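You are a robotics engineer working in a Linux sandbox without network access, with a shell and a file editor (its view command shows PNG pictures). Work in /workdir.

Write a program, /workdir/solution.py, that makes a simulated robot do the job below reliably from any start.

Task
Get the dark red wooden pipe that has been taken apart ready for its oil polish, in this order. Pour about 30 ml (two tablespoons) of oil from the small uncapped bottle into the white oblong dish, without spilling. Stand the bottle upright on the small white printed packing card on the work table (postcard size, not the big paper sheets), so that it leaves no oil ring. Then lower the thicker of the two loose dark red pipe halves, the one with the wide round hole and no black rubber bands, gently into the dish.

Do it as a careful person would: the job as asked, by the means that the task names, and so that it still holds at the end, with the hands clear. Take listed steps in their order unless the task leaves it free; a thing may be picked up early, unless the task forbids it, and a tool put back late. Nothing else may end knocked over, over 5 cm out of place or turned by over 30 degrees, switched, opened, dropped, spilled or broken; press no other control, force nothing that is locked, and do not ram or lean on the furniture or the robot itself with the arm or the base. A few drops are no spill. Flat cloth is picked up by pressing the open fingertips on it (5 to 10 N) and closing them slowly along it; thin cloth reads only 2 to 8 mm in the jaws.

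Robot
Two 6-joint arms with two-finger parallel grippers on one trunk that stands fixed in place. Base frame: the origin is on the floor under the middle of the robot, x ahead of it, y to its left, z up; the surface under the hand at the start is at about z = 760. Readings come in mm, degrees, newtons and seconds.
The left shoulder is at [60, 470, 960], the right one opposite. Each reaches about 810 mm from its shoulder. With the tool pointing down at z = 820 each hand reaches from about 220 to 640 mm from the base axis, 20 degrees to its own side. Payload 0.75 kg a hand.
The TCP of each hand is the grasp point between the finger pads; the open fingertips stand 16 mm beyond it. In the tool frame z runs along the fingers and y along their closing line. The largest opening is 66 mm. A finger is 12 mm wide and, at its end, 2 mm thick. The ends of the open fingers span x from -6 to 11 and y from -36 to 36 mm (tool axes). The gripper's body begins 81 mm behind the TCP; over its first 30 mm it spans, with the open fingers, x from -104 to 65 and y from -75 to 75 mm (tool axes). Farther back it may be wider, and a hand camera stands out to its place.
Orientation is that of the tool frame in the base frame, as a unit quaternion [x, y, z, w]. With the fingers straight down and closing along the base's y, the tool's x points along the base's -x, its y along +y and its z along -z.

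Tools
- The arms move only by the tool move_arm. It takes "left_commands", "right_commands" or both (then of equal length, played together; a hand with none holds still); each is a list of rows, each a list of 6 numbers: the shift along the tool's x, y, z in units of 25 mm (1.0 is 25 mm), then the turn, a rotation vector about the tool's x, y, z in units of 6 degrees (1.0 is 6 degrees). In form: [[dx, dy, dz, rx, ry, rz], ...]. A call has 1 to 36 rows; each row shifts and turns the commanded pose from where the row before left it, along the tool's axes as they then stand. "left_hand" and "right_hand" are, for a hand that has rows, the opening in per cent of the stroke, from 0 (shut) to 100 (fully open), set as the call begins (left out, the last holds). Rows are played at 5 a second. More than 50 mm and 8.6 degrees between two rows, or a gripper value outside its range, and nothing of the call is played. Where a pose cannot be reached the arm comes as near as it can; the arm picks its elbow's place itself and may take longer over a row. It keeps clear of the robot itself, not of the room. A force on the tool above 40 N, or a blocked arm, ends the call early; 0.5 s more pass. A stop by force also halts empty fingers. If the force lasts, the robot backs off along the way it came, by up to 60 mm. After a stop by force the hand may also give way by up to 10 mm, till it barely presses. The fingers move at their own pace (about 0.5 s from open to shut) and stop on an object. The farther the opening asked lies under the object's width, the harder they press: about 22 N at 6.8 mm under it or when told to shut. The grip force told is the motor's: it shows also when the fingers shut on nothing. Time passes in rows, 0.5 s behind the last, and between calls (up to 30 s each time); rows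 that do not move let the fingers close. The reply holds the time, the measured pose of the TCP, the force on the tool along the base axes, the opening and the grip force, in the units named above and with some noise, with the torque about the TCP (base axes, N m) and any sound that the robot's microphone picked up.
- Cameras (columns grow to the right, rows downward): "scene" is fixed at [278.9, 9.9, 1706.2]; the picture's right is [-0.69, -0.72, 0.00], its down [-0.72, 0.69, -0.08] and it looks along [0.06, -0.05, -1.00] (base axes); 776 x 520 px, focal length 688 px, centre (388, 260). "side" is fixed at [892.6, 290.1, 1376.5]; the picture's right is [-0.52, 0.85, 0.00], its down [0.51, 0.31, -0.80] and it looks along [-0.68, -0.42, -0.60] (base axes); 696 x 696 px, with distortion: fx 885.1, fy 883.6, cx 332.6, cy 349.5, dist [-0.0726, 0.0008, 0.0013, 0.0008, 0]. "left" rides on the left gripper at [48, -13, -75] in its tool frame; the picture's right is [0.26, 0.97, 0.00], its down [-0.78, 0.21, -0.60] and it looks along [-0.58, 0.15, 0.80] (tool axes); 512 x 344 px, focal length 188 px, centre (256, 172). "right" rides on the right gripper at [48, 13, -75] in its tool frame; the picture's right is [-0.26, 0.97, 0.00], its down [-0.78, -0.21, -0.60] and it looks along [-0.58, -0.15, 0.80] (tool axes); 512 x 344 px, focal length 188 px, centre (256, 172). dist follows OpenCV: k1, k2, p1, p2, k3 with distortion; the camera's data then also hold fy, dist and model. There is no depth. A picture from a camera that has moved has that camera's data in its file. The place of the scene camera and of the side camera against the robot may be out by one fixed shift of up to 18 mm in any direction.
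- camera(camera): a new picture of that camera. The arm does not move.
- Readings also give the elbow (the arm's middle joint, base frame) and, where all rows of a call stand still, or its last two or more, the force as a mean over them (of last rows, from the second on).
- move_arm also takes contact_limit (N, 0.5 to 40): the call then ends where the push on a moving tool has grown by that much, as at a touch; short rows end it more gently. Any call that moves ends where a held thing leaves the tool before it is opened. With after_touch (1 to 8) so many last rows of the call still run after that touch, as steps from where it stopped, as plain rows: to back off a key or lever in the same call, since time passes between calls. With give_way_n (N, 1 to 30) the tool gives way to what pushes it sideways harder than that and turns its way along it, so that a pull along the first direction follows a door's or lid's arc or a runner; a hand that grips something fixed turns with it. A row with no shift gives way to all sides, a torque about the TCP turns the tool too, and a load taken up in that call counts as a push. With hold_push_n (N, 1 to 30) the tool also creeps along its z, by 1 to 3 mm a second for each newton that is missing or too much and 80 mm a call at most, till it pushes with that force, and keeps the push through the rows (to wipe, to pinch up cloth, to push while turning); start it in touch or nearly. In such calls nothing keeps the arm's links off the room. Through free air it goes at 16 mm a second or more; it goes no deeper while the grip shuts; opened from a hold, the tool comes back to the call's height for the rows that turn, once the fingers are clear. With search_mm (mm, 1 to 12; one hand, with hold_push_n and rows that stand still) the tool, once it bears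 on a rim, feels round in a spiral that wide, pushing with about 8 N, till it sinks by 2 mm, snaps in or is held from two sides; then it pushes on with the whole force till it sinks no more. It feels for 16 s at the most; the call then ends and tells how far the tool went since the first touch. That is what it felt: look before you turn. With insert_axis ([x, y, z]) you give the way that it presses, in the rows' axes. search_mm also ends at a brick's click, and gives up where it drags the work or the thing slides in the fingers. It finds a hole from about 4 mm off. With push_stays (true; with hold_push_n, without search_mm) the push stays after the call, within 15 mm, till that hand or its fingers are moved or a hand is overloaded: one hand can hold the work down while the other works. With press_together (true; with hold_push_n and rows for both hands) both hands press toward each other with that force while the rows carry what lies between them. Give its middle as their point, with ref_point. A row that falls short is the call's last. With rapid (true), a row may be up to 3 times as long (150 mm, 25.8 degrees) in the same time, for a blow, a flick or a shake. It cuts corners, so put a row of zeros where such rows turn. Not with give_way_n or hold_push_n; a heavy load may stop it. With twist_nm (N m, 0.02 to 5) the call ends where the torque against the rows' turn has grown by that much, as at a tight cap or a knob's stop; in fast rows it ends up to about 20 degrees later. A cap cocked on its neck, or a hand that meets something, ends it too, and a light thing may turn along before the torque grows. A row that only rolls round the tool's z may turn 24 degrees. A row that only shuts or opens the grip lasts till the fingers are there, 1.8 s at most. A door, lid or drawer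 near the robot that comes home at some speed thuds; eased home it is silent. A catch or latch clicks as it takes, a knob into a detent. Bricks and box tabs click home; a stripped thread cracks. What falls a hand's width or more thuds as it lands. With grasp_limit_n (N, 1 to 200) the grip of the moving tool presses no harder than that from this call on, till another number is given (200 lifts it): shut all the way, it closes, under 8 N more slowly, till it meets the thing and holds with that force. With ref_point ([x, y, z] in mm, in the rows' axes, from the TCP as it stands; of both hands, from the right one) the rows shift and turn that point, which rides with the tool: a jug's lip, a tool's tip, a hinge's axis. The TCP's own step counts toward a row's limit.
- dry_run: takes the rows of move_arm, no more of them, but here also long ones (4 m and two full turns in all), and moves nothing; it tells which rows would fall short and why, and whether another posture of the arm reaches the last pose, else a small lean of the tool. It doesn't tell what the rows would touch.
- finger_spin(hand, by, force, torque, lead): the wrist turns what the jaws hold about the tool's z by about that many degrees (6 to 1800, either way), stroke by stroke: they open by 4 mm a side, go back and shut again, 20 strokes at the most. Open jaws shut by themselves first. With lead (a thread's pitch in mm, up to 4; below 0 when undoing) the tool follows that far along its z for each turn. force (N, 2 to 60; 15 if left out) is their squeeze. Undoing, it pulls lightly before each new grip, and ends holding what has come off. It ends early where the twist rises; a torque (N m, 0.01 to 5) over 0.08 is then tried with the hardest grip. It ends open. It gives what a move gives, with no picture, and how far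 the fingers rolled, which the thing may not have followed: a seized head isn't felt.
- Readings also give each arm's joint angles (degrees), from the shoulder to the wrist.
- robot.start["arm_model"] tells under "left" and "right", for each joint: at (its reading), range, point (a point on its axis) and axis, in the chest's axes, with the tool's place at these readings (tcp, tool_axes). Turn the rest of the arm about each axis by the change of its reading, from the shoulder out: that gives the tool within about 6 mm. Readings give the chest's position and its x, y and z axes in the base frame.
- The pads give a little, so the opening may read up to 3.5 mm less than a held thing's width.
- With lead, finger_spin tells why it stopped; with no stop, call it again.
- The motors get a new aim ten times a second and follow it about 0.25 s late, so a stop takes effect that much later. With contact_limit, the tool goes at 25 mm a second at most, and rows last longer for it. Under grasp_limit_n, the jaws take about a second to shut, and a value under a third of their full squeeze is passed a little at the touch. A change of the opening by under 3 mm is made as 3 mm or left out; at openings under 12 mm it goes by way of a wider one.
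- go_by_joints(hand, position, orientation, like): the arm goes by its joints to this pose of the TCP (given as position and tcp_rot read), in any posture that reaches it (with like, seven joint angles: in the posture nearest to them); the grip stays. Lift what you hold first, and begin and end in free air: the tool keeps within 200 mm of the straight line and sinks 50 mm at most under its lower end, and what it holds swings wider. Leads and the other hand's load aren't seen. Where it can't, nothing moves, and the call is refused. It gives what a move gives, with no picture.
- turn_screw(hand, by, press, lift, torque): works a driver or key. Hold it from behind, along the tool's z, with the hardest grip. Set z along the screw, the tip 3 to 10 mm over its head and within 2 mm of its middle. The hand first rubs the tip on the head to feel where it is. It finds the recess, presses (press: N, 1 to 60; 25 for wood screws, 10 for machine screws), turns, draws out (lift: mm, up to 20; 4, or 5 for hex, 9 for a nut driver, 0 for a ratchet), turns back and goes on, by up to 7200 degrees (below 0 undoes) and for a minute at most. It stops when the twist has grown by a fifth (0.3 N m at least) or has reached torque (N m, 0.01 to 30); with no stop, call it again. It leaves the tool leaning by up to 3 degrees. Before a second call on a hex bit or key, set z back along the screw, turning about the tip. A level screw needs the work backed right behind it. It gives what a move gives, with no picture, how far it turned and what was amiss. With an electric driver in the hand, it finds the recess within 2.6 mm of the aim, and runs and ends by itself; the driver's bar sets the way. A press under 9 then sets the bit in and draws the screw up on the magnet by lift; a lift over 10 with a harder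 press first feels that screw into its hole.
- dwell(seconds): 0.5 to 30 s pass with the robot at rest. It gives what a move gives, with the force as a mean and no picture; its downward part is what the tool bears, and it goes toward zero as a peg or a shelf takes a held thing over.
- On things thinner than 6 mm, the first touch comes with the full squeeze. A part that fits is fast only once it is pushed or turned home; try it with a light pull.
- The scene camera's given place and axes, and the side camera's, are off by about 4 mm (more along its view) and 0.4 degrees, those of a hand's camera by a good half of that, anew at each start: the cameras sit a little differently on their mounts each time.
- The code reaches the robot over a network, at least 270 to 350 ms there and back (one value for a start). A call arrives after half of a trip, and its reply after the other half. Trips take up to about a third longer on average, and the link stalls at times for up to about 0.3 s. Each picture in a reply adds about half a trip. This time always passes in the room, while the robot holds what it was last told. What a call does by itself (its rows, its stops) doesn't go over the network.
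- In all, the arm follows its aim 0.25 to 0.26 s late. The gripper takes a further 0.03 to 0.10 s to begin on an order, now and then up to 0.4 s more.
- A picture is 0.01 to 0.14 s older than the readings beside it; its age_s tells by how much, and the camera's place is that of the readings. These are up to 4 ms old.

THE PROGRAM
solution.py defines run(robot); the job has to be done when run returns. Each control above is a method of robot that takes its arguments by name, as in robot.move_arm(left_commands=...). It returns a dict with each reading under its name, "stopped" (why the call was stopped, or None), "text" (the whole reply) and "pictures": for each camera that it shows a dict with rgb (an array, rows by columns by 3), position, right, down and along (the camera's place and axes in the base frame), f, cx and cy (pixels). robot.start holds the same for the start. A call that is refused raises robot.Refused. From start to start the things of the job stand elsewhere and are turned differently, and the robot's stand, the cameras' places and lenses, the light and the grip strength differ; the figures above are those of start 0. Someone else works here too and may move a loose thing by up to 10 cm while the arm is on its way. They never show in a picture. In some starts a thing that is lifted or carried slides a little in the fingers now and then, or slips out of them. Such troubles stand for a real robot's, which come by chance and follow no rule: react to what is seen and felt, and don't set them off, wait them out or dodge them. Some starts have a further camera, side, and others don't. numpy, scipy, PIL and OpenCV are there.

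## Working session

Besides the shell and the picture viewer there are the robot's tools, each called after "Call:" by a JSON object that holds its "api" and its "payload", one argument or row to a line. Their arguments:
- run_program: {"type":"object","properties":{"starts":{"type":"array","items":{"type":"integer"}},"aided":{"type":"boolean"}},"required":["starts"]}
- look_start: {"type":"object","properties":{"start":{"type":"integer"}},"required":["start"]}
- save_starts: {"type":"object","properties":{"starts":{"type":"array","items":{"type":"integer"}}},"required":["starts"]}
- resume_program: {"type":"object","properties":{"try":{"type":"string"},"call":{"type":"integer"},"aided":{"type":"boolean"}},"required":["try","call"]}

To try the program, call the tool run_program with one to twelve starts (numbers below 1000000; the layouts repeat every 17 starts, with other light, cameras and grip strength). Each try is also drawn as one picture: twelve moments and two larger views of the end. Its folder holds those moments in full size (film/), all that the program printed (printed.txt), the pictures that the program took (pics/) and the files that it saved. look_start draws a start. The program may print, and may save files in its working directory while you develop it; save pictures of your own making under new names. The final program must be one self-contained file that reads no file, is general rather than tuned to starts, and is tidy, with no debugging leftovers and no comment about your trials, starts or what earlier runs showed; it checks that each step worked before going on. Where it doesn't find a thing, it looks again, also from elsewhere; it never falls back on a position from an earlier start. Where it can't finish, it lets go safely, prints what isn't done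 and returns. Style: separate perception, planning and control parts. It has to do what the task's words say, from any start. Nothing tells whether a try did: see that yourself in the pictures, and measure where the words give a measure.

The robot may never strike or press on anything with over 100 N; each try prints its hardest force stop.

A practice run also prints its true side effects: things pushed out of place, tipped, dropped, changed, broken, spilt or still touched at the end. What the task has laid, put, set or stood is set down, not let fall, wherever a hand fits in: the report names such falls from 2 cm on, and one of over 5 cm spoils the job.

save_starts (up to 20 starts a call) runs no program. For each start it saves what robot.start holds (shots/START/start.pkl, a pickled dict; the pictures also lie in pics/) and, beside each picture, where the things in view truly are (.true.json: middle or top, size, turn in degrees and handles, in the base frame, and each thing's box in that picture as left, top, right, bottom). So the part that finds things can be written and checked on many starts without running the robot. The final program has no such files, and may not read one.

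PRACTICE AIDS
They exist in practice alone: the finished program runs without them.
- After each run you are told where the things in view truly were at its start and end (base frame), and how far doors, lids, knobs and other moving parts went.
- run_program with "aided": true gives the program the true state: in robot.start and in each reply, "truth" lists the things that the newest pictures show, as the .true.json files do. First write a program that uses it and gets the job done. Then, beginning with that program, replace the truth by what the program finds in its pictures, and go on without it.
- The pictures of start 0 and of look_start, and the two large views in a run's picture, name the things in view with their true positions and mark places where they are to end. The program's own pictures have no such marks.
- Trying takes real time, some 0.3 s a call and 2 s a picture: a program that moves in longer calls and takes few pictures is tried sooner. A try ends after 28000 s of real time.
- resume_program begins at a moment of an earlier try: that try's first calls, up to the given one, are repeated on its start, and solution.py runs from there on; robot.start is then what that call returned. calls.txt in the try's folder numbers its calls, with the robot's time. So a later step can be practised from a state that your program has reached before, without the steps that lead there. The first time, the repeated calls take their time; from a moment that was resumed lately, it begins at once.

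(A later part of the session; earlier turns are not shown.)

```bash
cd /workdir; ls; wc -l src/*; cat build.sh; cat src/c_planning.py
```

```text
__pycache__
build.sh
dev
pics
runs
shots
solution.py
src
start0
viz
  185 src/a_base.py
  692 src/b_perception.py
  299 src/c_planning.py
  467 src/d_control.py
 1643 total
#!/bin/bash
cd /workdir; cat src/[a-d]_*.py > solution.py
if [ "$1" = dev ]; then cat dev/tail.py >> solution.py; fi
python3 -m py_compile solution.py


# ======================================================================================
# Planning
# ======================================================================================

Grip = namedtuple("Grip", "hand tool opening")          # the tool's pose in the thing's frame
Pour = namedtuple("Pour", "spot side pitch height")     # the spot is in the dish's frame

BOTTLE_GRIP_Z, BOWL_GRIP = 52.0, np.array([-11.5, 0.0, 24.0])
BOWL_OPENING = 47.0
FINGER_MIDDLE = np.array([2.5, 0.0, 0.0])
STANDOFF = 100.0           # how far before a grip the straight approach begins
CARRY_HEIGHT = 50.0        # of a load's underside over the table
POUR_FOOT_HEIGHT = 60.0    # of the bottle's foot over the table, while it is over the dish
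FIRST_TILT, LAST_TILT = 70 * DEG, 100 * DEG
POUR_TILTS = (85 * DEG, LAST_TILT, FIRST_TILT, 40 * DEG, 0)    # the tilts to keep room for, the usual one first


@lru_cache(maxsize=None)
def gripper_points(opening):
    """Points strewn over the gripper, in the tool's frame."""
    points = []
    for corners in fingers(opening) + PALM:
        counts = [int(np.linalg.norm(corners[k] - corners[0]) / 22) + 2 for k in (4, 2, 1)]
        grid = np.stack(np.meshgrid(*[np.linspace(0, 1, count) for count in counts])).reshape(3, -1)
        points.append(np.column_stack([ndimage.map_coordinates(corners[:, k].reshape(2, 2, 2), grid, order=1)
                                       for k in range(3)]))
    return np.vstack(points)


def block_distance(points, corners):
    """From each point to an upright block."""
    low, high = corners.min(0), corners.max(0)
    beyond = np.maximum(low - points, points - high)
    return np.linalg.norm(np.maximum(beyond, 0), axis=1) + np.minimum(beyond.max(1), 0)


def pointing(heading, pitch, roll):
    """The tool's orientation, with its fingers pitched down from the level heading."""
    return yawed(heading) @ turn([0, np.pi / 2 + pitch, 0]) @ yawed(roll)


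def backed_off(tool, distance):
    return tool.shifted(distance * (0.2 * UP - tool.R[:, 2]))


class Planner:
    """Chooses poses and paths, as true joint angles, for the world as it is known."""

    SOLIDS = {"dish": DISH_BLOCK,
              "bowl": block((-BOWL_HALF[0], BOWL_HALF[0]), BOWL_PINS, (0, BOWL_TALL))}

    def __init__(self, world):
        self.world = world
        self.chains = world.chains

    def arm_points(self, hand, q, opening=None):
        """Points on the arm, and how far the arm reaches round each."""
        tool, joints, _ = self.chains[hand].links(q)
        gripper = tool.apply(gripper_points(round(opening or self.world.opening(hand))))
        limbs = np.vstack([np.linspace(joints[2], joints[4], 8), np.linspace(joints[1], joints[2], 8)[3:]])
        return np.vstack([gripper, limbs]), np.concatenate([np.zeros(len(gripper)), np.full(len(limbs), 50.0)])

    def clearance(self, hand, q, ignore=(), opening=None):
        """The least gap between the arm with its load and everything else; "load" and things may be ignored."""
        world, load = self.world, self.world.load(hand)
        points, radii = self.arm_points(hand, q, opening)
        if load and "load" not in ignore:
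            carried = (self.chains[hand].pose(q) @ world.in_hand(load)).apply(HULLS[load])
            points, radii = np.vstack([points, carried]), np.concatenate([radii, np.zeros(len(carried))])
        gaps = [points[:, 2] - world.table, block_distance(points, PLATFORM)]
        for name in set(world.floors) - set(ignore) - {"card"}:
            local = world.pose(name).inverse().apply(points)
            if name == "bottle":
                local[:, 0], local[:, 1] = np.hypot(local[:, 0], local[:, 1]), 0
            gaps.append(block_distance(local, self.SOLIDS.get(name, BOTTLE_CORNERS)))
        if "arm" not in ignore:
            gaps.append(self.arm_gaps(points, OTHER[hand], world.joints(OTHER[hand])))
        return (np.min(gaps, 0) - radii).min()

    def arm_gaps(self, points, hand, q):
        others, radii = self.arm_points(hand, q)
        distances, nearest = cKDTree(others).query(points)
        return distances - radii[nearest] - 15

    def in_plane(self, hand, rider, target, pitch, roll):
        """The tool's pose in the arm's own upright plane that brings a point of the tool's frame to the target."""
        offset = pointing(0, pitch, roll) @ rider
        reach = target - self.chains[hand].shoulder
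        heading = bearing(reach) - np.arcsin(np.clip(offset[1] / np.hypot(*reach[:2]), -1, 1))
        return Pose(target - yawed(heading) @ offset, pointing(heading, pitch, roll))

    def route(self, hand, goal):
        """Joint angles to pass through on the way to the goal, over things if they are in the way."""
        chain, start = self.chains[hand], self.world.joints(hand)
        needed = min(20, self.clearance(hand, start) - 3, self.clearance(hand, goal) - 3)
        ends = [[[]] + [[raised] for raised in (chain.solve(chain.pose(q).shifted(h * UP)) for h in (40, 100, 170))
                        if raised is not None] for q in (start, goal)]
        for i, j in sorted(np.ndindex(*map(len, ends)), key=sum):
            way = [start] + ends[0][i] + ends[1][j] + [goal]
            if all(self.clearance(hand, q) >= needed for a, b in zip(way, way[1:])
                   for q in np.linspace(a, b, int(np.abs(b - a).max() / (4 * DEG)) + 2)[1:]):
                return way[1:]
        raise Setback(f"there is no free way for the {hand} arm")

    def reach(self, hand, tool):
        q = self.chains[hand].solve(tool)
        if q is None:
            raise Setback(f"the {hand} arm cannot reach far enough")
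        return q

    def gap_at(self, hand, tools, **options):
        """The least clearance at these poses of the tool; far below zero if one is out of reach."""
        least = np.inf
        for tool in tools:
            q = self.chains[hand].solve(tool)
            if q is None:
                return -1e3
            least = min(least, self.clearance(hand, q, **options))
        return least

    def rest(self, hand):
        """The tool's pose out of the way of the work and of the scene camera."""
        place = np.array([340.0, 0.85 * self.chains[hand].shoulder[1], self.world.table + 300])
        if self.world.load(hand) == "bottle":
            return self.bottle_at(place - 190 * UP)
        return self.in_plane(hand, np.zeros(3), place, 90 * DEG, 0)

    def view(self, hand, target, distance, pitch, roll):
        """The tool's pose that shows the target to the hand's camera, clear of the fingers."""
        return self.in_plane(hand, self.world.mounts[hand].apply(distance * unit([0, -0.42, 1])), target, pitch, roll)

    def views(self, hand, target):
        """Some different views of the target, with a wide berth round the arm."""
        for pitch, roll in ((85, 30), (60, -30), (70, 0), (50, 25)):
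            for distance in (310, 370, 430):
                tool = self.view(hand, target, distance, pitch * DEG, roll * DEG)
                if self.gap_at(hand, [tool]) > 55:
                    yield tool
                    break

    def search_views(self, hand):
        """Views from high up that together cover the work area."""
        side = np.sign(self.chains[hand].shoulder[1])
        for (x, y), pitch in itertools.product(((420, 60), (370, 220), (480, -110)), (80, 62)):
            tool = self.view(hand, np.array([x, side * y, self.world.table]), 380, pitch * DEG, 0)
            if self.gap_at(hand, [tool]) > 90:
                yield tool

    def nearest_hands(self, place):
        return sorted(HANDS, key=lambda hand: np.linalg.norm(place - self.chains[hand].shoulder))

    def approach_gap(self, name, grip):
        tool = self.world.pose(name) @ grip.tool
        return self.gap_at(grip.hand, [backed_off(tool, d) for d in (0, STANDOFF / 2, STANDOFF)],
                           ignore=(name, "arm"), opening=grip.opening)

    def bottle_grip(self):
        """A grip round the bottle's middle, as level as its surroundings allow."""
        bottle, options = self.world.pose("bottle"), []
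        for rank, hand in enumerate(self.nearest_hands(bottle.p)):
            for pitch, swing in itertools.product((30, 36, 44, 52, 60), (0, -12, 12, -24, 24, -36, 36)):
                tool = bottle.inverse() @ self.in_plane(hand, -3 * UP, bottle.p + BOTTLE_GRIP_Z * UP, pitch * DEG, 0)
                grip = Grip(hand, Pose(np.zeros(3), yawed(swing * DEG)) @ tool, FULL_OPENING)
                cost = pitch + 0.3 * abs(swing) + 30 * rank
                if all(cost < other for other, _ in options):
                    gap = self.approach_gap("bottle", grip)
                    options += [(cost + 2 * max(0, 20 - gap), grip)] if gap > 4 else []
        if not options:
            raise Failure("there is no room to grip the bottle")
        return min(options, key=lambda option: option[0])[1]

    def bottle_at(self, target, rider=0.0, tilt=0.0, side=0, pitch=None):
        """The tool's pose that brings a point on the held bottle's axis to the target, tilted by the wrist's roll."""
        bottle = self.world.in_hand("bottle")
        axis = bottle.R[:, 2]
        level = np.arcsin(-axis[2])
        pitch = level if pitch is None else level + (pitch - level) * min(1, tilt / FIRST_TILT)
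        swing = np.arccos(np.clip((np.cos(tilt) + np.sin(pitch) * axis[2]) / (np.cos(level) * np.cos(pitch)), -1, 1))
        return self.in_plane(self.world.held["bottle"][0], bottle.apply(rider * UP), target, pitch,
                             side * swing - bearing(-axis))

    def holding(self, name, place, height):
        """The tool's pose with the held thing this high over the place."""
        return place.shifted(height * UP) @ self.world.in_hand(name).inverse()

    def bottle_place(self):
        """The held bottle's pose on the middle of the card."""
        return self.bottle_at(self.world.pose("card").p + CARD_Z * UP) @ self.world.in_hand("bottle")

    def pouring(self, pour, tilt):
        """The tool's pose with the bottle's mouth over the spot, and its foot clear of the dish."""
        foot_below_mouth = BOTTLE_HEIGHT * np.cos(tilt) + BOTTLE_RADIUS * np.sin(tilt)
        mouth = self.world.pose("dish").apply(pour.spot)
        mouth[2] = self.world.table + max(pour.height, POUR_FOOT_HEIGHT + foot_below_mouth)
        return self.bottle_at(mouth, BOTTLE_HEIGHT, tilt, pour.side, pour.pitch)

    def pour(self, floor, scene, spot=None):
        """Where and how to pour: over bare floor well inside the dish, low, and in the scene camera's view."""
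        hand, options = self.world.held["bottle"][0], []
        chain = self.chains[hand]
        inside = (DISH_FLOOR_HALF - np.abs(floor.cells[..., :2])).min(-1)
        merit = np.minimum(floor.room + 10, inside) - 0.04 * np.linalg.norm(
            self.world.pose("dish").apply(floor.cells) - chain.shoulder, axis=-1)
        ranked = floor.cells.reshape(-1, 3)[np.argsort(-merit.ravel())]
        nearer = [cell for cell in ranked[:1500] if abs(cell[0]) < abs(ranked[0, 0]) - 40 and floor.lookup(floor.room, cell) > 14]
        for place in [spot] if spot is not None else [ranked[0]] + nearer[:1]:
            for side, pitch in itertools.product((-1, 1), (28, 18, 8, 0)):
                for height in range(88, 135, 9):
                    pour = Pour(place, side, pitch * DEG, height)
                    tools = [self.pouring(pour, tilt) for tilt in POUR_TILTS]
                    gap = self.gap_at(hand, tools, ignore=("arm",))
                    if gap > 14:
                        q = chain.solve(tools[0])
                        seen = floor.in_view(scene, self.world.eye(scene), self.world.bodies(hand, q))
                        awkward = max(0, 10 - abs(q[4]) / DEG) + max(0, 45 - q[2] / DEG)
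                        options.append((height + 2 * awkward - 40 * seen[floor.floor].mean(), pour))
                    if gap > 14 or gap < -100:
                        break
            if options:
                return min(options, key=lambda option: option[0])[1]
        raise Failure("there is no way to pour into the dish")

    def side_views(self, hand, name, postures):
        """Views of a thing (distance, tool, joints) that keep clear of the other arm in each of these postures."""
        for distance, pitch, roll in itertools.product((250, 320, 390), (28, 40, 55, 70), (-45, 0, 45)):
            tool = self.view(hand, self.world.pose(name).p, distance, pitch * DEG, roll * DEG)
            q = self.chains[hand].solve(tool)
            if q is not None and self.clearance(hand, q, ignore=("arm",)) > 45:
                points = self.arm_points(hand, q)[0]
                if all(self.arm_gaps(points, OTHER[hand], posture).min() > 45 for posture in postures):
                    yield distance, tool, q

    def watch(self, hand, floor, pour, scene, lens):
        """A view of the dish for the free hand that shows what the pouring arm hides from the scene camera."""
        world, pourer = self.world, OTHER[hand]
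        postures = [self.reach(pourer, self.pouring(pour, tilt)) for tilt in POUR_TILTS]
        screens = world.bodies(pourer, postures[0])
        covered = floor.in_view(scene, world.eye(scene), screens)
        options = []
        for distance, tool, q in self.side_views(hand, "dish", postures):
            own = floor.in_view(lens, tool @ world.mounts[hand], screens + [tool.apply(f) for f in fingers(FULL_OPENING)])
            left = covered & floor.in_view(scene, world.eye(scene), world.bodies(hand, q))
            options.append(((own | left).sum() + 0.5 * own.sum() - distance, tool))
        return max(options, key=lambda option: option[0])[1] if options else None

    def witness(self, hand, name, lens):
        """A view for the free hand, steep if it can be, that shows most of a thing that the other arm is over."""
        world, options = self.world, []
        pose, posture = world.pose(name), world.joints(OTHER[hand])
        outline = pose.apply(np.vstack([edge.points for edge in SHAPES[name](500 * UP)]))
        for distance, tool, _ in self.side_views(hand, name, [posture]):
            eye = tool @ world.mounts[hand]
            screens = world.bodies(OTHER[hand], posture) + [tool.apply(f) for f in fingers(world.opening(hand))]
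            seen = lens.sample(lens.shadow(eye, screens), lens.project(eye, outline)) < 0.5
            options.append((seen.mean() + 2 * min(unit(eye.p - pose.p)[2], 0.7) - distance / 1000, tool))
        return max(options, key=lambda option: option[0])[1] if options else None

    def bowl_places(self, floor):
        """Poses for the bowl in the dish's frame with room for the fingers, the roomiest first."""
        outline = np.vstack([self.SOLIDS["bowl"][:4] * scale for scale in (1, 0.5, (0, 1, 0), (1, 0, 0))]
                            + [BOWL_GRIP + [x, side * (BOWL_OPENING / 2 + 3), 0] for x in (-12, 12) for side in (-1, 1)])
        spots, places = floor.cells[floor.room > 12], []
        for yaw in np.arange(24) * 15 * DEG:
            room = floor.lookup(floor.room, spots[:, None] + outline @ yawed(yaw).T).min(1)
            ease = room + 0.02 * floor.lookup(floor.room, spots)
            places += [(room[i], Pose(spots[i], yawed(yaw))) for i in np.argsort(-ease)[:1] if room[i] > 0]
        return sorted(places, key=lambda place: -place[0])

    def bowl_place(self, grip, floor):
        """The best pose in the dish's frame for a bowl held like this, with its merit; None if there is none."""
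        dish, best = self.world.pose("dish"), None
        for room, place in self.bowl_places(floor):
            if best and room < best[0]:
                break
            tool = dish @ place @ grip.tool
            gap = self.gap_at(grip.hand, [tool.shifted(1.3 * CARRY_HEIGHT * UP), backed_off(tool, STANDOFF / 2), tool.shifted(20 * UP)],
                              ignore=("dish", "bowl", "load", "arm"), opening=grip.opening)
            merit = room - max(0, 25 - gap)
            if gap > 8 and (best is None or merit > best[0]):
                best = (merit, place)
        return best

    def bowl_grip(self, floor):
        """A grip across the bowl's tall end, leaning as little as the reach to the dish allows."""
        for hand in self.nearest_hands(self.world.pose("bowl").p):
            options = []
            for lean, flip in itertools.product((0, -12, 12, -24, 24), (0, np.pi)):
                tool = Pose(BOWL_GRIP, pointing(0, (90 + lean) * DEG, flip)) @ Pose(-FINGER_MIDDLE, np.eye(3))
                grip = Grip(hand, tool, BOWL_OPENING)
                gap = self.approach_gap("bowl", grip)
                place = self.bowl_place(grip, floor) if gap > -8 else None
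                if place:
                    wrist = self.reach(hand, self.world.pose("bowl") @ grip.tool)[5]
                    options.append((place[0] + min(gap, 5) - 0.2 * abs(lean) - abs(wrist), grip))
            if options:
                return max(options, key=lambda option: option[0])[1]
        raise Failure("there is no way to take the pipe bowl to the dish")
```

```bash
cd /workdir; cat src/d_control.py | head -520
```

```text
# ======================================================================================
# Control
# ======================================================================================

WIDTHS = {"bottle": (39.0, 50.0), "bowl": (20.0, 38.0)}      # what the jaws may read on each thing
BRISK, CAREFUL, SLOW = 32.0, 14.0, 4.0     # mm a row
SLIDE_LIMITS = {"bottle": 15.0, "bowl": 9.0}
STEADY_STREAM = 10.0                       # ml to keep above the lip while pouring
AFTERFLOW = 0.4                            # the share of these that runs out while the bottle is righted
ATTEMPTS = 8


class Arms:
    """Plays paths as rows, and makes up for the joints' errors, sag and friction."""

    def __init__(self, robot, world):
        self.robot, self.world, self.chains = robot, world, world.chains
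        self.command, self.aim, self.lead = {}, {}, {}
        for hand in HANDS:
            self._restart(hand, np.zeros(6))

    def _restart(self, hand, lead):
        self.aim[hand], self.lead[hand] = self.chains[hand].read(self.world.reading), lead
        self.command[hand] = self.aim[hand] + lead

    @staticmethod
    def _friction(q, way):
        """How far each joint rests behind its command, after moving this way; most when the shoulder lifts."""
        forward = np.array([0, 0.6, 0.4, 0, 0, 0]) * DEG
        back = np.array([0, 0.9 * DEG + 0.019 * q[1], 0.3 * DEG, 0, 0, 0])
        return np.where(way > 0, forward, -back)

    def _rows(self, hand, commands, pace):
        chain, rows, q = self.chains[hand], [], self.command[hand]
        for goal in commands:
            span = chain.pose(q).to(chain.pose(goal))
            turning = max(np.linalg.norm(span[3:]), np.abs(goal - q).max()) / DEG
            count = int(max(np.linalg.norm(span[:3]), 5 * turning) / pace) + 1
            poses = [chain.pose(between) for between in np.linspace(q, goal, count + 1)]
            for before, after in zip(poses, poses[1:]):
                step = before.inverse() @ after
                rows.append([*map(float, step.p / 25), *map(float, rotvec(step.R) / (6 * DEG))])
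            q = goal
        return rows

    def _call(self, hand, rows, **options):
        """Plays the rows, and tells whether the arm could take them all."""
        reply = self.world.reading = self.robot.move_arm(**{hand + "_commands": rows}, **options)
        short = "out of reach" in reply["text"]
        if reply["stopped"] or short:
            self._restart(hand, np.zeros(6) if reply["stopped"] else self.lead[hand])
        load = self.world.load(hand)
        if load and not self.holds(hand, load):
            self.world.forget(load)
            raise Setback(f"the {load} slipped out of the fingers")
        if reply["stopped"]:
            raise Setback(f"the {hand} arm was stopped: {reply['stopped']}")
        return not short

    def _play(self, hand, aims, pace):
        commands = []
        for aim in aims:
            way = aim - self.aim[hand]
            self.lead[hand] = np.where(np.abs(way) > 0.2 * DEG, self._friction(aim, way), self.lead[hand])
            commands.append(aim + self.lead[hand])
            self.aim[hand] = aim
        rows = self._rows(hand, commands, pace) + [[0.0] * 6]
        self.world.stir(hand, 0.2 if len(rows) > 6 else 0.7)
        self.command[hand] = commands[-1]
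        return all(self._call(hand, rows[first:first + 36]) for first in range(0, len(rows), 36))

    def follow(self, hand, way, pace):
        """Goes through these true joint angles; where the arm falls short, it goes on from there."""
        for _ in range(4):
            if self._play(hand, [q - self.world.joint_errors(hand) for q in way], pace):
                return
            way = way[np.linalg.norm(way - self.world.joints(hand), axis=1).argmin():]
        raise Setback(f"the {hand} arm cannot follow its path")

    def nudge(self, hand, tool, pace=CAREFUL):
        """Moves the command on by what the tool lacks of this nearby pose."""
        step = self.chains[hand].step(self.world.joints(hand), self.world.tool(hand).to(tool), 30.0)
        self._play(hand, [self.aim[hand] + step], pace)

    def roll(self, hand, angle):
        """Rolls the tool by its last joint alone."""
        self._play(hand, [self.aim[hand] + [0, 0, 0, 0, 0, angle]], CAREFUL)

    def settle(self, hand, tool, within):
        for _ in range(5):
            error = self.world.tool(hand).to(tool)
            if np.linalg.norm(error[:3]) < within and np.linalg.norm(error[3:]) < within * DEG:
                return
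            self.nudge(hand, tool)

    def grip(self, hand, opening):
        self._call(hand, [[0.0] * 6] * 5, **{hand + "_hand": 100 * opening / FULL_OPENING})

    def holds(self, hand, name):
        return WIDTHS[name][0] < self.world.opening(hand) < WIDTHS[name][1]

    def wait(self, seconds):
        self.world.reading = self.robot.dwell(seconds=float(seconds))


class Job:
    """The steps of the job, each with its checks."""

    def __init__(self, robot):
        self.robot = robot
        self.world = World(robot.start, {hand: Chain(robot.start, hand) for hand in HANDS})
        self.planner = Planner(self.world)
        self.arms = Arms(robot, self.world)
        self.pictures = {camera: Picture(camera, robot.start["pictures"][camera]) for camera in HANDS + ("scene",)}
        self.floor = None
        self.dish_yaw = None
        self.taken_from = {}
        self.doubted = {}          # of each thing, the place at which it was last missed
        self.load_in_sight = False
        self.source = None         # where the oil lands, in the dish's frame
        self.oil = 0.0
        self.tipped = False
        self.pouring_tilt = FIRST_TILT
        self.undone = ["pour the oil", "stand the bottle on the card", "lower the pipe bowl into the dish"]

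    # ---- moving

    def pace(self, hand):
        return CAREFUL if self.world.load(hand) else BRISK

    def go(self, hand, tool):
        self.arms.follow(hand, self.planner.route(hand, self.planner.reach(hand, tool)), self.pace(hand))

    def glide(self, hand, tool, pace=CAREFUL):
        """Moves the tool along a straight line."""
        now = self.world.tool(hand)
        span = now.to(tool)
        shares = np.linspace(0, 1, int(np.linalg.norm(span[:3]) / 35) + 2)[1:]
        self.arms.follow(hand, [self.planner.reach(hand, Pose(now.p + s * span[:3], turn(s * span[3:]) @ now.R))
                                for s in shares], pace)

    def back_off(self, hand):
        """Draws an empty hand straight back from whatever is between its fingers."""
        tool = self.world.tool(hand)
        for distance in (STANDOFF, STANDOFF / 2):
            if tool.p[2] < self.world.table + 140 and self.world.chains[hand].solve(backed_off(tool, distance)) is not None:
                return self.glide(hand, backed_off(tool, distance))

    def rest(self, hand):
        goal = self.planner.rest(hand)
        if np.linalg.norm(self.world.tool(hand).p - goal.p) > 50:
            if not self.world.load(hand):
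                self.back_off(hand)
            self.go(hand, goal)

    # ---- looking

    def picture(self, camera):
        self.pictures[camera] = Picture(camera, self.robot.camera(camera=camera)["pictures"][camera])
        return self.pictures[camera]

    def look(self, camera):
        """Takes a picture, and gives the verdicts on the camera's own load and on the things that stand about."""
        picture, load = self.picture(camera), camera in HANDS and self.world.load(camera)
        verdicts = {load: self.world.follow(picture, load)} if load else {}
        return {**verdicts, **self.world.observe(picture, list(self.world.floors))}

    def witness(self, hand, name):
        """The verdict of the free hand, which goes to look at the thing if need be, and comes back."""
        if self.look(hand)[name]:
            return True
        before, view = self.world.tool(hand), self.planner.witness(hand, name, self.pictures[hand])
        if view is None:
            return None
        self.go(hand, view)
        verdict = self.look(hand)[name]
        self.go(hand, before)
        return verdict

    def confirm(self, name, hand):
        """Checks that the thing a hand has come to is still in its place, and has it sought anew if that is in doubt.

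        The scene camera judges best. Where a doubt has come to nothing before, any camera may
        clear the thing, and it may also stay hidden.
        """
        place = self.world.pose(name).p
        wary = np.linalg.norm(place - self.doubted.get(name, 0)) > 5
        verdicts = {self.look("scene")[name]}
        if not (wary and False in verdicts):
            verdicts.add(self.look(hand)[name])
            if True not in verdicts:
                verdicts.add(self.witness(OTHER[hand], name))
        if True not in verdicts and (wary or False in verdicts):
            self.doubted[name] = place
            self.world.forget(name)
            raise Setback(f"the {name} is not seen where it was")

    def viewpoints(self):
        """Pictures to search: from above, then with the arms out of the way, then from the free hands."""
        yield self.picture("scene")
        for hand in sorted(HANDS, key=lambda hand: bool(self.world.load(hand))):
            if np.linalg.norm(self.world.tool(hand).p - self.planner.rest(hand).p) > 50:
                self.rest(hand)
                yield self.picture("scene")
        for hand in HANDS:
            if not self.world.load(hand):
                for tool in self.planner.search_views(hand):
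                    self.go(hand, tool)
                    yield self.picture(hand)
                self.rest(hand)

    def locate(self, name):
        """Finds a thing whose place is unknown or has changed."""
        self.world.forget(name)
        if not any(self.world.discover(picture, name, self.dish_yaw) for picture in self.viewpoints()):
            raise Failure(f"the {name} is nowhere to be seen standing on the table")
        if name == "dish":
            self.dish_yaw = bearing(self.world.pose(name).R[:, 0])

    def refresh(self):
        """Checks all things from above, and finds those that are missing or were moved."""
        picture = self.picture("scene")
        verdicts = self.world.observe(picture, list(self.world.floors))
        for name in SHAPES:
            if name not in self.world.held and verdicts.get(name, False) is False:
                self.locate(name)

    def survey(self):
        """Finds the things, and learns each arm's errors from views of them."""
        for hand in HANDS:
            self.rest(hand)
        self.refresh()
        for hand in HANDS:
            near = min(HULLS, key=lambda name: np.linalg.norm(self.world.pose(name).p - self.world.chains[hand].shoulder))
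            target, good = np.mean([self.world.pose(name).p for name in ("dish", "card", near, near)], 0), 0
            for tool in self.planner.views(hand, target):
                self.go(hand, tool)
                good += sum(map(bool, self.look(hand).values())) >= 2
                if good == 2:
                    break
            self.rest(hand)
            if not good:
                raise Setback(f"the {hand} hand's camera does not show the things where they should be")
        self.refresh()
        self.floor = DishFloor(self.world, self.pictures["scene"])
        self.floor.note_dry(self.pictures["scene"])

    # ---- taking and setting down

    def pick(self, name, grip):
        world, hand = self.world, grip.hand
        self.rest(OTHER[hand])
        if abs(world.opening(hand) - FULL_OPENING) > 3:
            self.arms.grip(hand, FULL_OPENING)
        self.go(hand, backed_off(world.pose(name) @ grip.tool, STANDOFF))
        for distance in (STANDOFF / 2, 12, None):
            self.confirm(name, hand)
            if distance:
                self.glide(hand, backed_off(world.pose(name) @ grip.tool, distance))
            if distance == STANDOFF / 2 and grip.opening < FULL_OPENING:
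                self.arms.grip(hand, grip.opening)
        self.arms.settle(hand, world.pose(name) @ grip.tool, 2.0)
        self.taken_from[name] = world.pose(name)
        self.arms.grip(hand, 0)
        if not self.arms.holds(hand, name):
            self.arms.grip(hand, grip.opening)
            world.forget(name)
            raise Setback(f"the fingers did not close on the {name}")
        world.take(name, hand)
        self.load_in_sight = self.look(hand)[name]
        lifted = world.tool(hand).shifted(CARRY_HEIGHT * UP)
        self.glide(hand, lifted)
        self.arms.settle(hand, lifted, 6.0)
        self.check_hold(name)

    def sits_well(self, name):
        """Whether a held thing still lies in the fingers much as it was taken."""
        before, self.load_in_sight = self.load_in_sight, self.look(self.world.held[name][0])[name]
        return self.world.slid(name) < SLIDE_LIMITS[name] and (self.load_in_sight or not before)

    def put_back(self, name):
        """Sets a held thing down where it was taken; a bottle that may be oily goes on the card."""
        on_card = name == "bottle" and self.tipped and self.world.knows("card")
        place = self.planner.bottle_place() if on_card else self.taken_from[name]
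        self.go(self.world.held[name][0], self.planner.holding(name, place, CARRY_HEIGHT))
        self.set_down(name, place)

    def check_hold(self, name):
        if not self.sits_well(name):
            self.put_back(name)
            raise Setback(f"the {name} slid in the fingers")

    def set_down(self, name, place):
        """Lowers the held thing in short steps till it bears on what is under it, and lets go."""
        world, hand = self.world, self.world.held[name][0]
        self.look(hand)
        self.arms.nudge(hand, self.planner.holding(name, place, 18))
        in_sight = self.look(hand)[name]
        stalls = 0
        while True:
            height = world.pose(name).p[2] - place.p[2]
            if stalls >= (2 if height < 5 else 5):
                break
            if height < -15:
                raise Setback(f"the {name} finds nothing to stand on")
            self.arms.nudge(hand, self.planner.holding(name, place, height - np.clip(height - 7, 2.5, 8)), SLOW)
            stalls = stalls + 1 if height - (world.pose(name).p[2] - place.p[2]) < 0.8 else 0
        if in_sight and height > 12:
            self.glide(hand, self.planner.holding(name, place, CARRY_HEIGHT))
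            raise Setback(f"something is in the way of the {name}")
        world.release(name, place.p[2] - world.table)
        self.arms.grip(hand, FULL_OPENING if name == "bottle" else BOWL_OPENING)
        self.rest(hand)

    # ---- the steps

    def take_bottle(self):
        if "bottle" not in self.world.held:
            self.refresh()
            self.pick("bottle", self.planner.bottle_grip())
        return self.world.held["bottle"][0]

    def gauge(self, cameras):
        """The least and the most oil that the dish may hold; a Setback if the dish is gone."""
        pictures = [self.picture(camera) for camera in cameras]
        verdicts = (self.world.observe(picture, ["dish"], learn=False)["dish"] for picture in pictures)
        if next((verdict for verdict in verdicts if verdict is not None), True) is False:
            self.world.forget("dish")
            raise Setback("the dish is no longer where it was")
        return self.floor.oil(pictures, self.source)

    def dose(self, hand, pour, cameras):
        """Tilts on step by step so that the stream never dies down, as a trickle may creep along the bottle."""
        puddle, _ = self.gauge(cameras)
        if not self.tipped:
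            for camera in cameras:
                self.floor.note_dry(self.pictures[camera])
            self.tipped, puddle = True, 0.0
        stream, before, poured, pending = Stream(self.world, puddle), self.oil, 0.0, 0.0
        while self.oil < OIL_WANTED - 1:
            wanted = min(STEADY_STREAM, OIL_WANTED + 3 - before - poured)
            step = np.clip((wanted - pending) / OIL_PER_TILT, 0, 2 * DEG)
            self.pouring_tilt += step
            if self.pouring_tilt > LAST_TILT:
                raise Failure(f"the bottle gave only about {self.oil:.0f} ml")
            if poured < 0.5:
                self.arms.nudge(hand, self.planner.pouring(pour, self.pouring_tilt))
            else:
                hinge = unit(np.cross(UP, self.world.pose("bottle").R[:, 2]))
                self.arms.roll(hand, step / (hinge @ self.world.tool(hand).R[:, 2]))
            stream.update(*self.gauge(cameras))
            poured, pending = stream.amounts()
            self.oil = before + poured + AFTERFLOW * pending

    def tilt_through(self, hand, pour, tilts, pace):
        self.arms.follow(hand, [self.planner.reach(hand, self.planner.pouring(pour, tilt)) for tilt in tilts], pace)

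    def pour_oil(self):
        world, planner, hand = self.world, self.planner, self.take_bottle()
        watcher = OTHER[hand]
        pour = planner.pour(self.floor, self.pictures["scene"], self.source if self.tipped else None)
        self.source, cameras = pour.spot, ["scene"]
        view = planner.watch(watcher, self.floor, pour, self.pictures["scene"], self.pictures[watcher])
        if view is not None:
            self.go(watcher, view)
            cameras.append(watcher)
            self.look(watcher)
        self.gauge(cameras)
        self.go(hand, planner.pouring(pour, 0))
        self.check_hold("bottle")
        self.confirm("dish", hand)
        self.pouring_tilt = max(FIRST_TILT, self.pouring_tilt - 5 * DEG)
        try:
            self.tilt_through(hand, pour, np.linspace(0, FIRST_TILT, 6)[1:], CAREFUL)
            self.look(hand)
            self.arms.settle(hand, planner.pouring(pour, FIRST_TILT), 4.0)
            self.dose(hand, pour, cameras)
        finally:
            if "bottle" in world.held:
                self.tilt_through(hand, pour._replace(height=pour.height + 10), np.linspace(FIRST_TILT, 0, 4), 2 * CAREFUL)
                self.arms.wait(2)
                self.look(hand)
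                self.go(hand, planner.holding("bottle", planner.bottle_place(), CARRY_HEIGHT))
        _, most = self.gauge(cameras)
        if most < 0.73 * OIL_WANTED:
            self.oil = most
            raise Setback("there is too little oil in the dish")
        self.rest(watcher)
        print(f"The dish holds about {self.oil:.0f} ml of oil.")

    def bottle_on_card(self):
        return self.world.within("bottle", "card", np.subtract(CARD_HALF, BOTTLE_RADIUS))

    def stand_bottle(self):
        world, hand = self.world, self.take_bottle()
        self.go(hand, self.planner.holding("bottle", self.planner.bottle_place(), CARRY_HEIGHT))
        self.confirm("card", hand)
        self.set_down("bottle", self.planner.bottle_place())
        self.refresh()
        if not self.bottle_on_card():
            raise Setback("the bottle does not stand wholly on the card")

    def lower_bowl(self):
        world = self.world
        if "bowl" not in world.held:
            self.refresh()
            self.pick("bowl", self.planner.bowl_grip(self.floor))
        hand = world.held["bowl"][0]
        choice = self.planner.bowl_place(Grip(hand, world.in_hand("bowl").inverse(), BOWL_OPENING), self.floor)
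        if choice is None:
            raise Failure("there is no room for the pipe bowl in the dish")
        self.go(hand, self.planner.holding("bowl", world.pose("dish") @ choice[1], CARRY_HEIGHT))
        self.confirm("dish", hand)
        self.set_down("bowl", world.pose("dish") @ choice[1])
        self.refresh()
        if not world.within("bowl", "dish", DISH_FLOOR_HALF):
            raise Setback("the pipe bowl is not in the dish")

    def attempt(self, step):
        for remaining in reversed(range(ATTEMPTS)):
            try:
                return step()
            except Setback as setback:
                if not remaining:
                    raise
                print(f"Trying again, as {setback}.")
                self.recover()

    def recover(self):
        """Clears the empty hands away and brings the picture of the table up to date."""
        for hand in HANDS:
            if not self.world.load(hand):
                if self.world.opening(hand) < BOWL_OPENING - 5:
                    self.arms.grip(hand, BOWL_OPENING)
                self.rest(hand)
        self.refresh()

    def do(self):
        self.attempt(self.survey)
        for step in (self.pour_oil, self.stand_bottle, self.lower_bowl):
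            self.attempt(step)
            self.undone.pop(0)
        if not self.bottle_on_card():
            self.undone.append("stand the bottle on the card again")
            self.attempt(self.stand_bottle)

    def leave_safely(self):
        """Puts back what a hand still holds, and clears the hands away."""
        for name in list(self.world.held):
            self.put_back(name)
        for hand in HANDS:
            self.rest(hand)


def run(robot):
    job = Job(robot)
    try:
        job.do()
        print("The job is done.")
    except (Failure, robot.Refused) as failure:
        print(f"Stopped, as {failure}. Not done: {'; '.join(job.undone)}.")
        try:
            job.leave_safely()
        except (Failure, robot.Refused) as trouble:
            print(f"The hands could not be cleared away, as {trouble}.")
```

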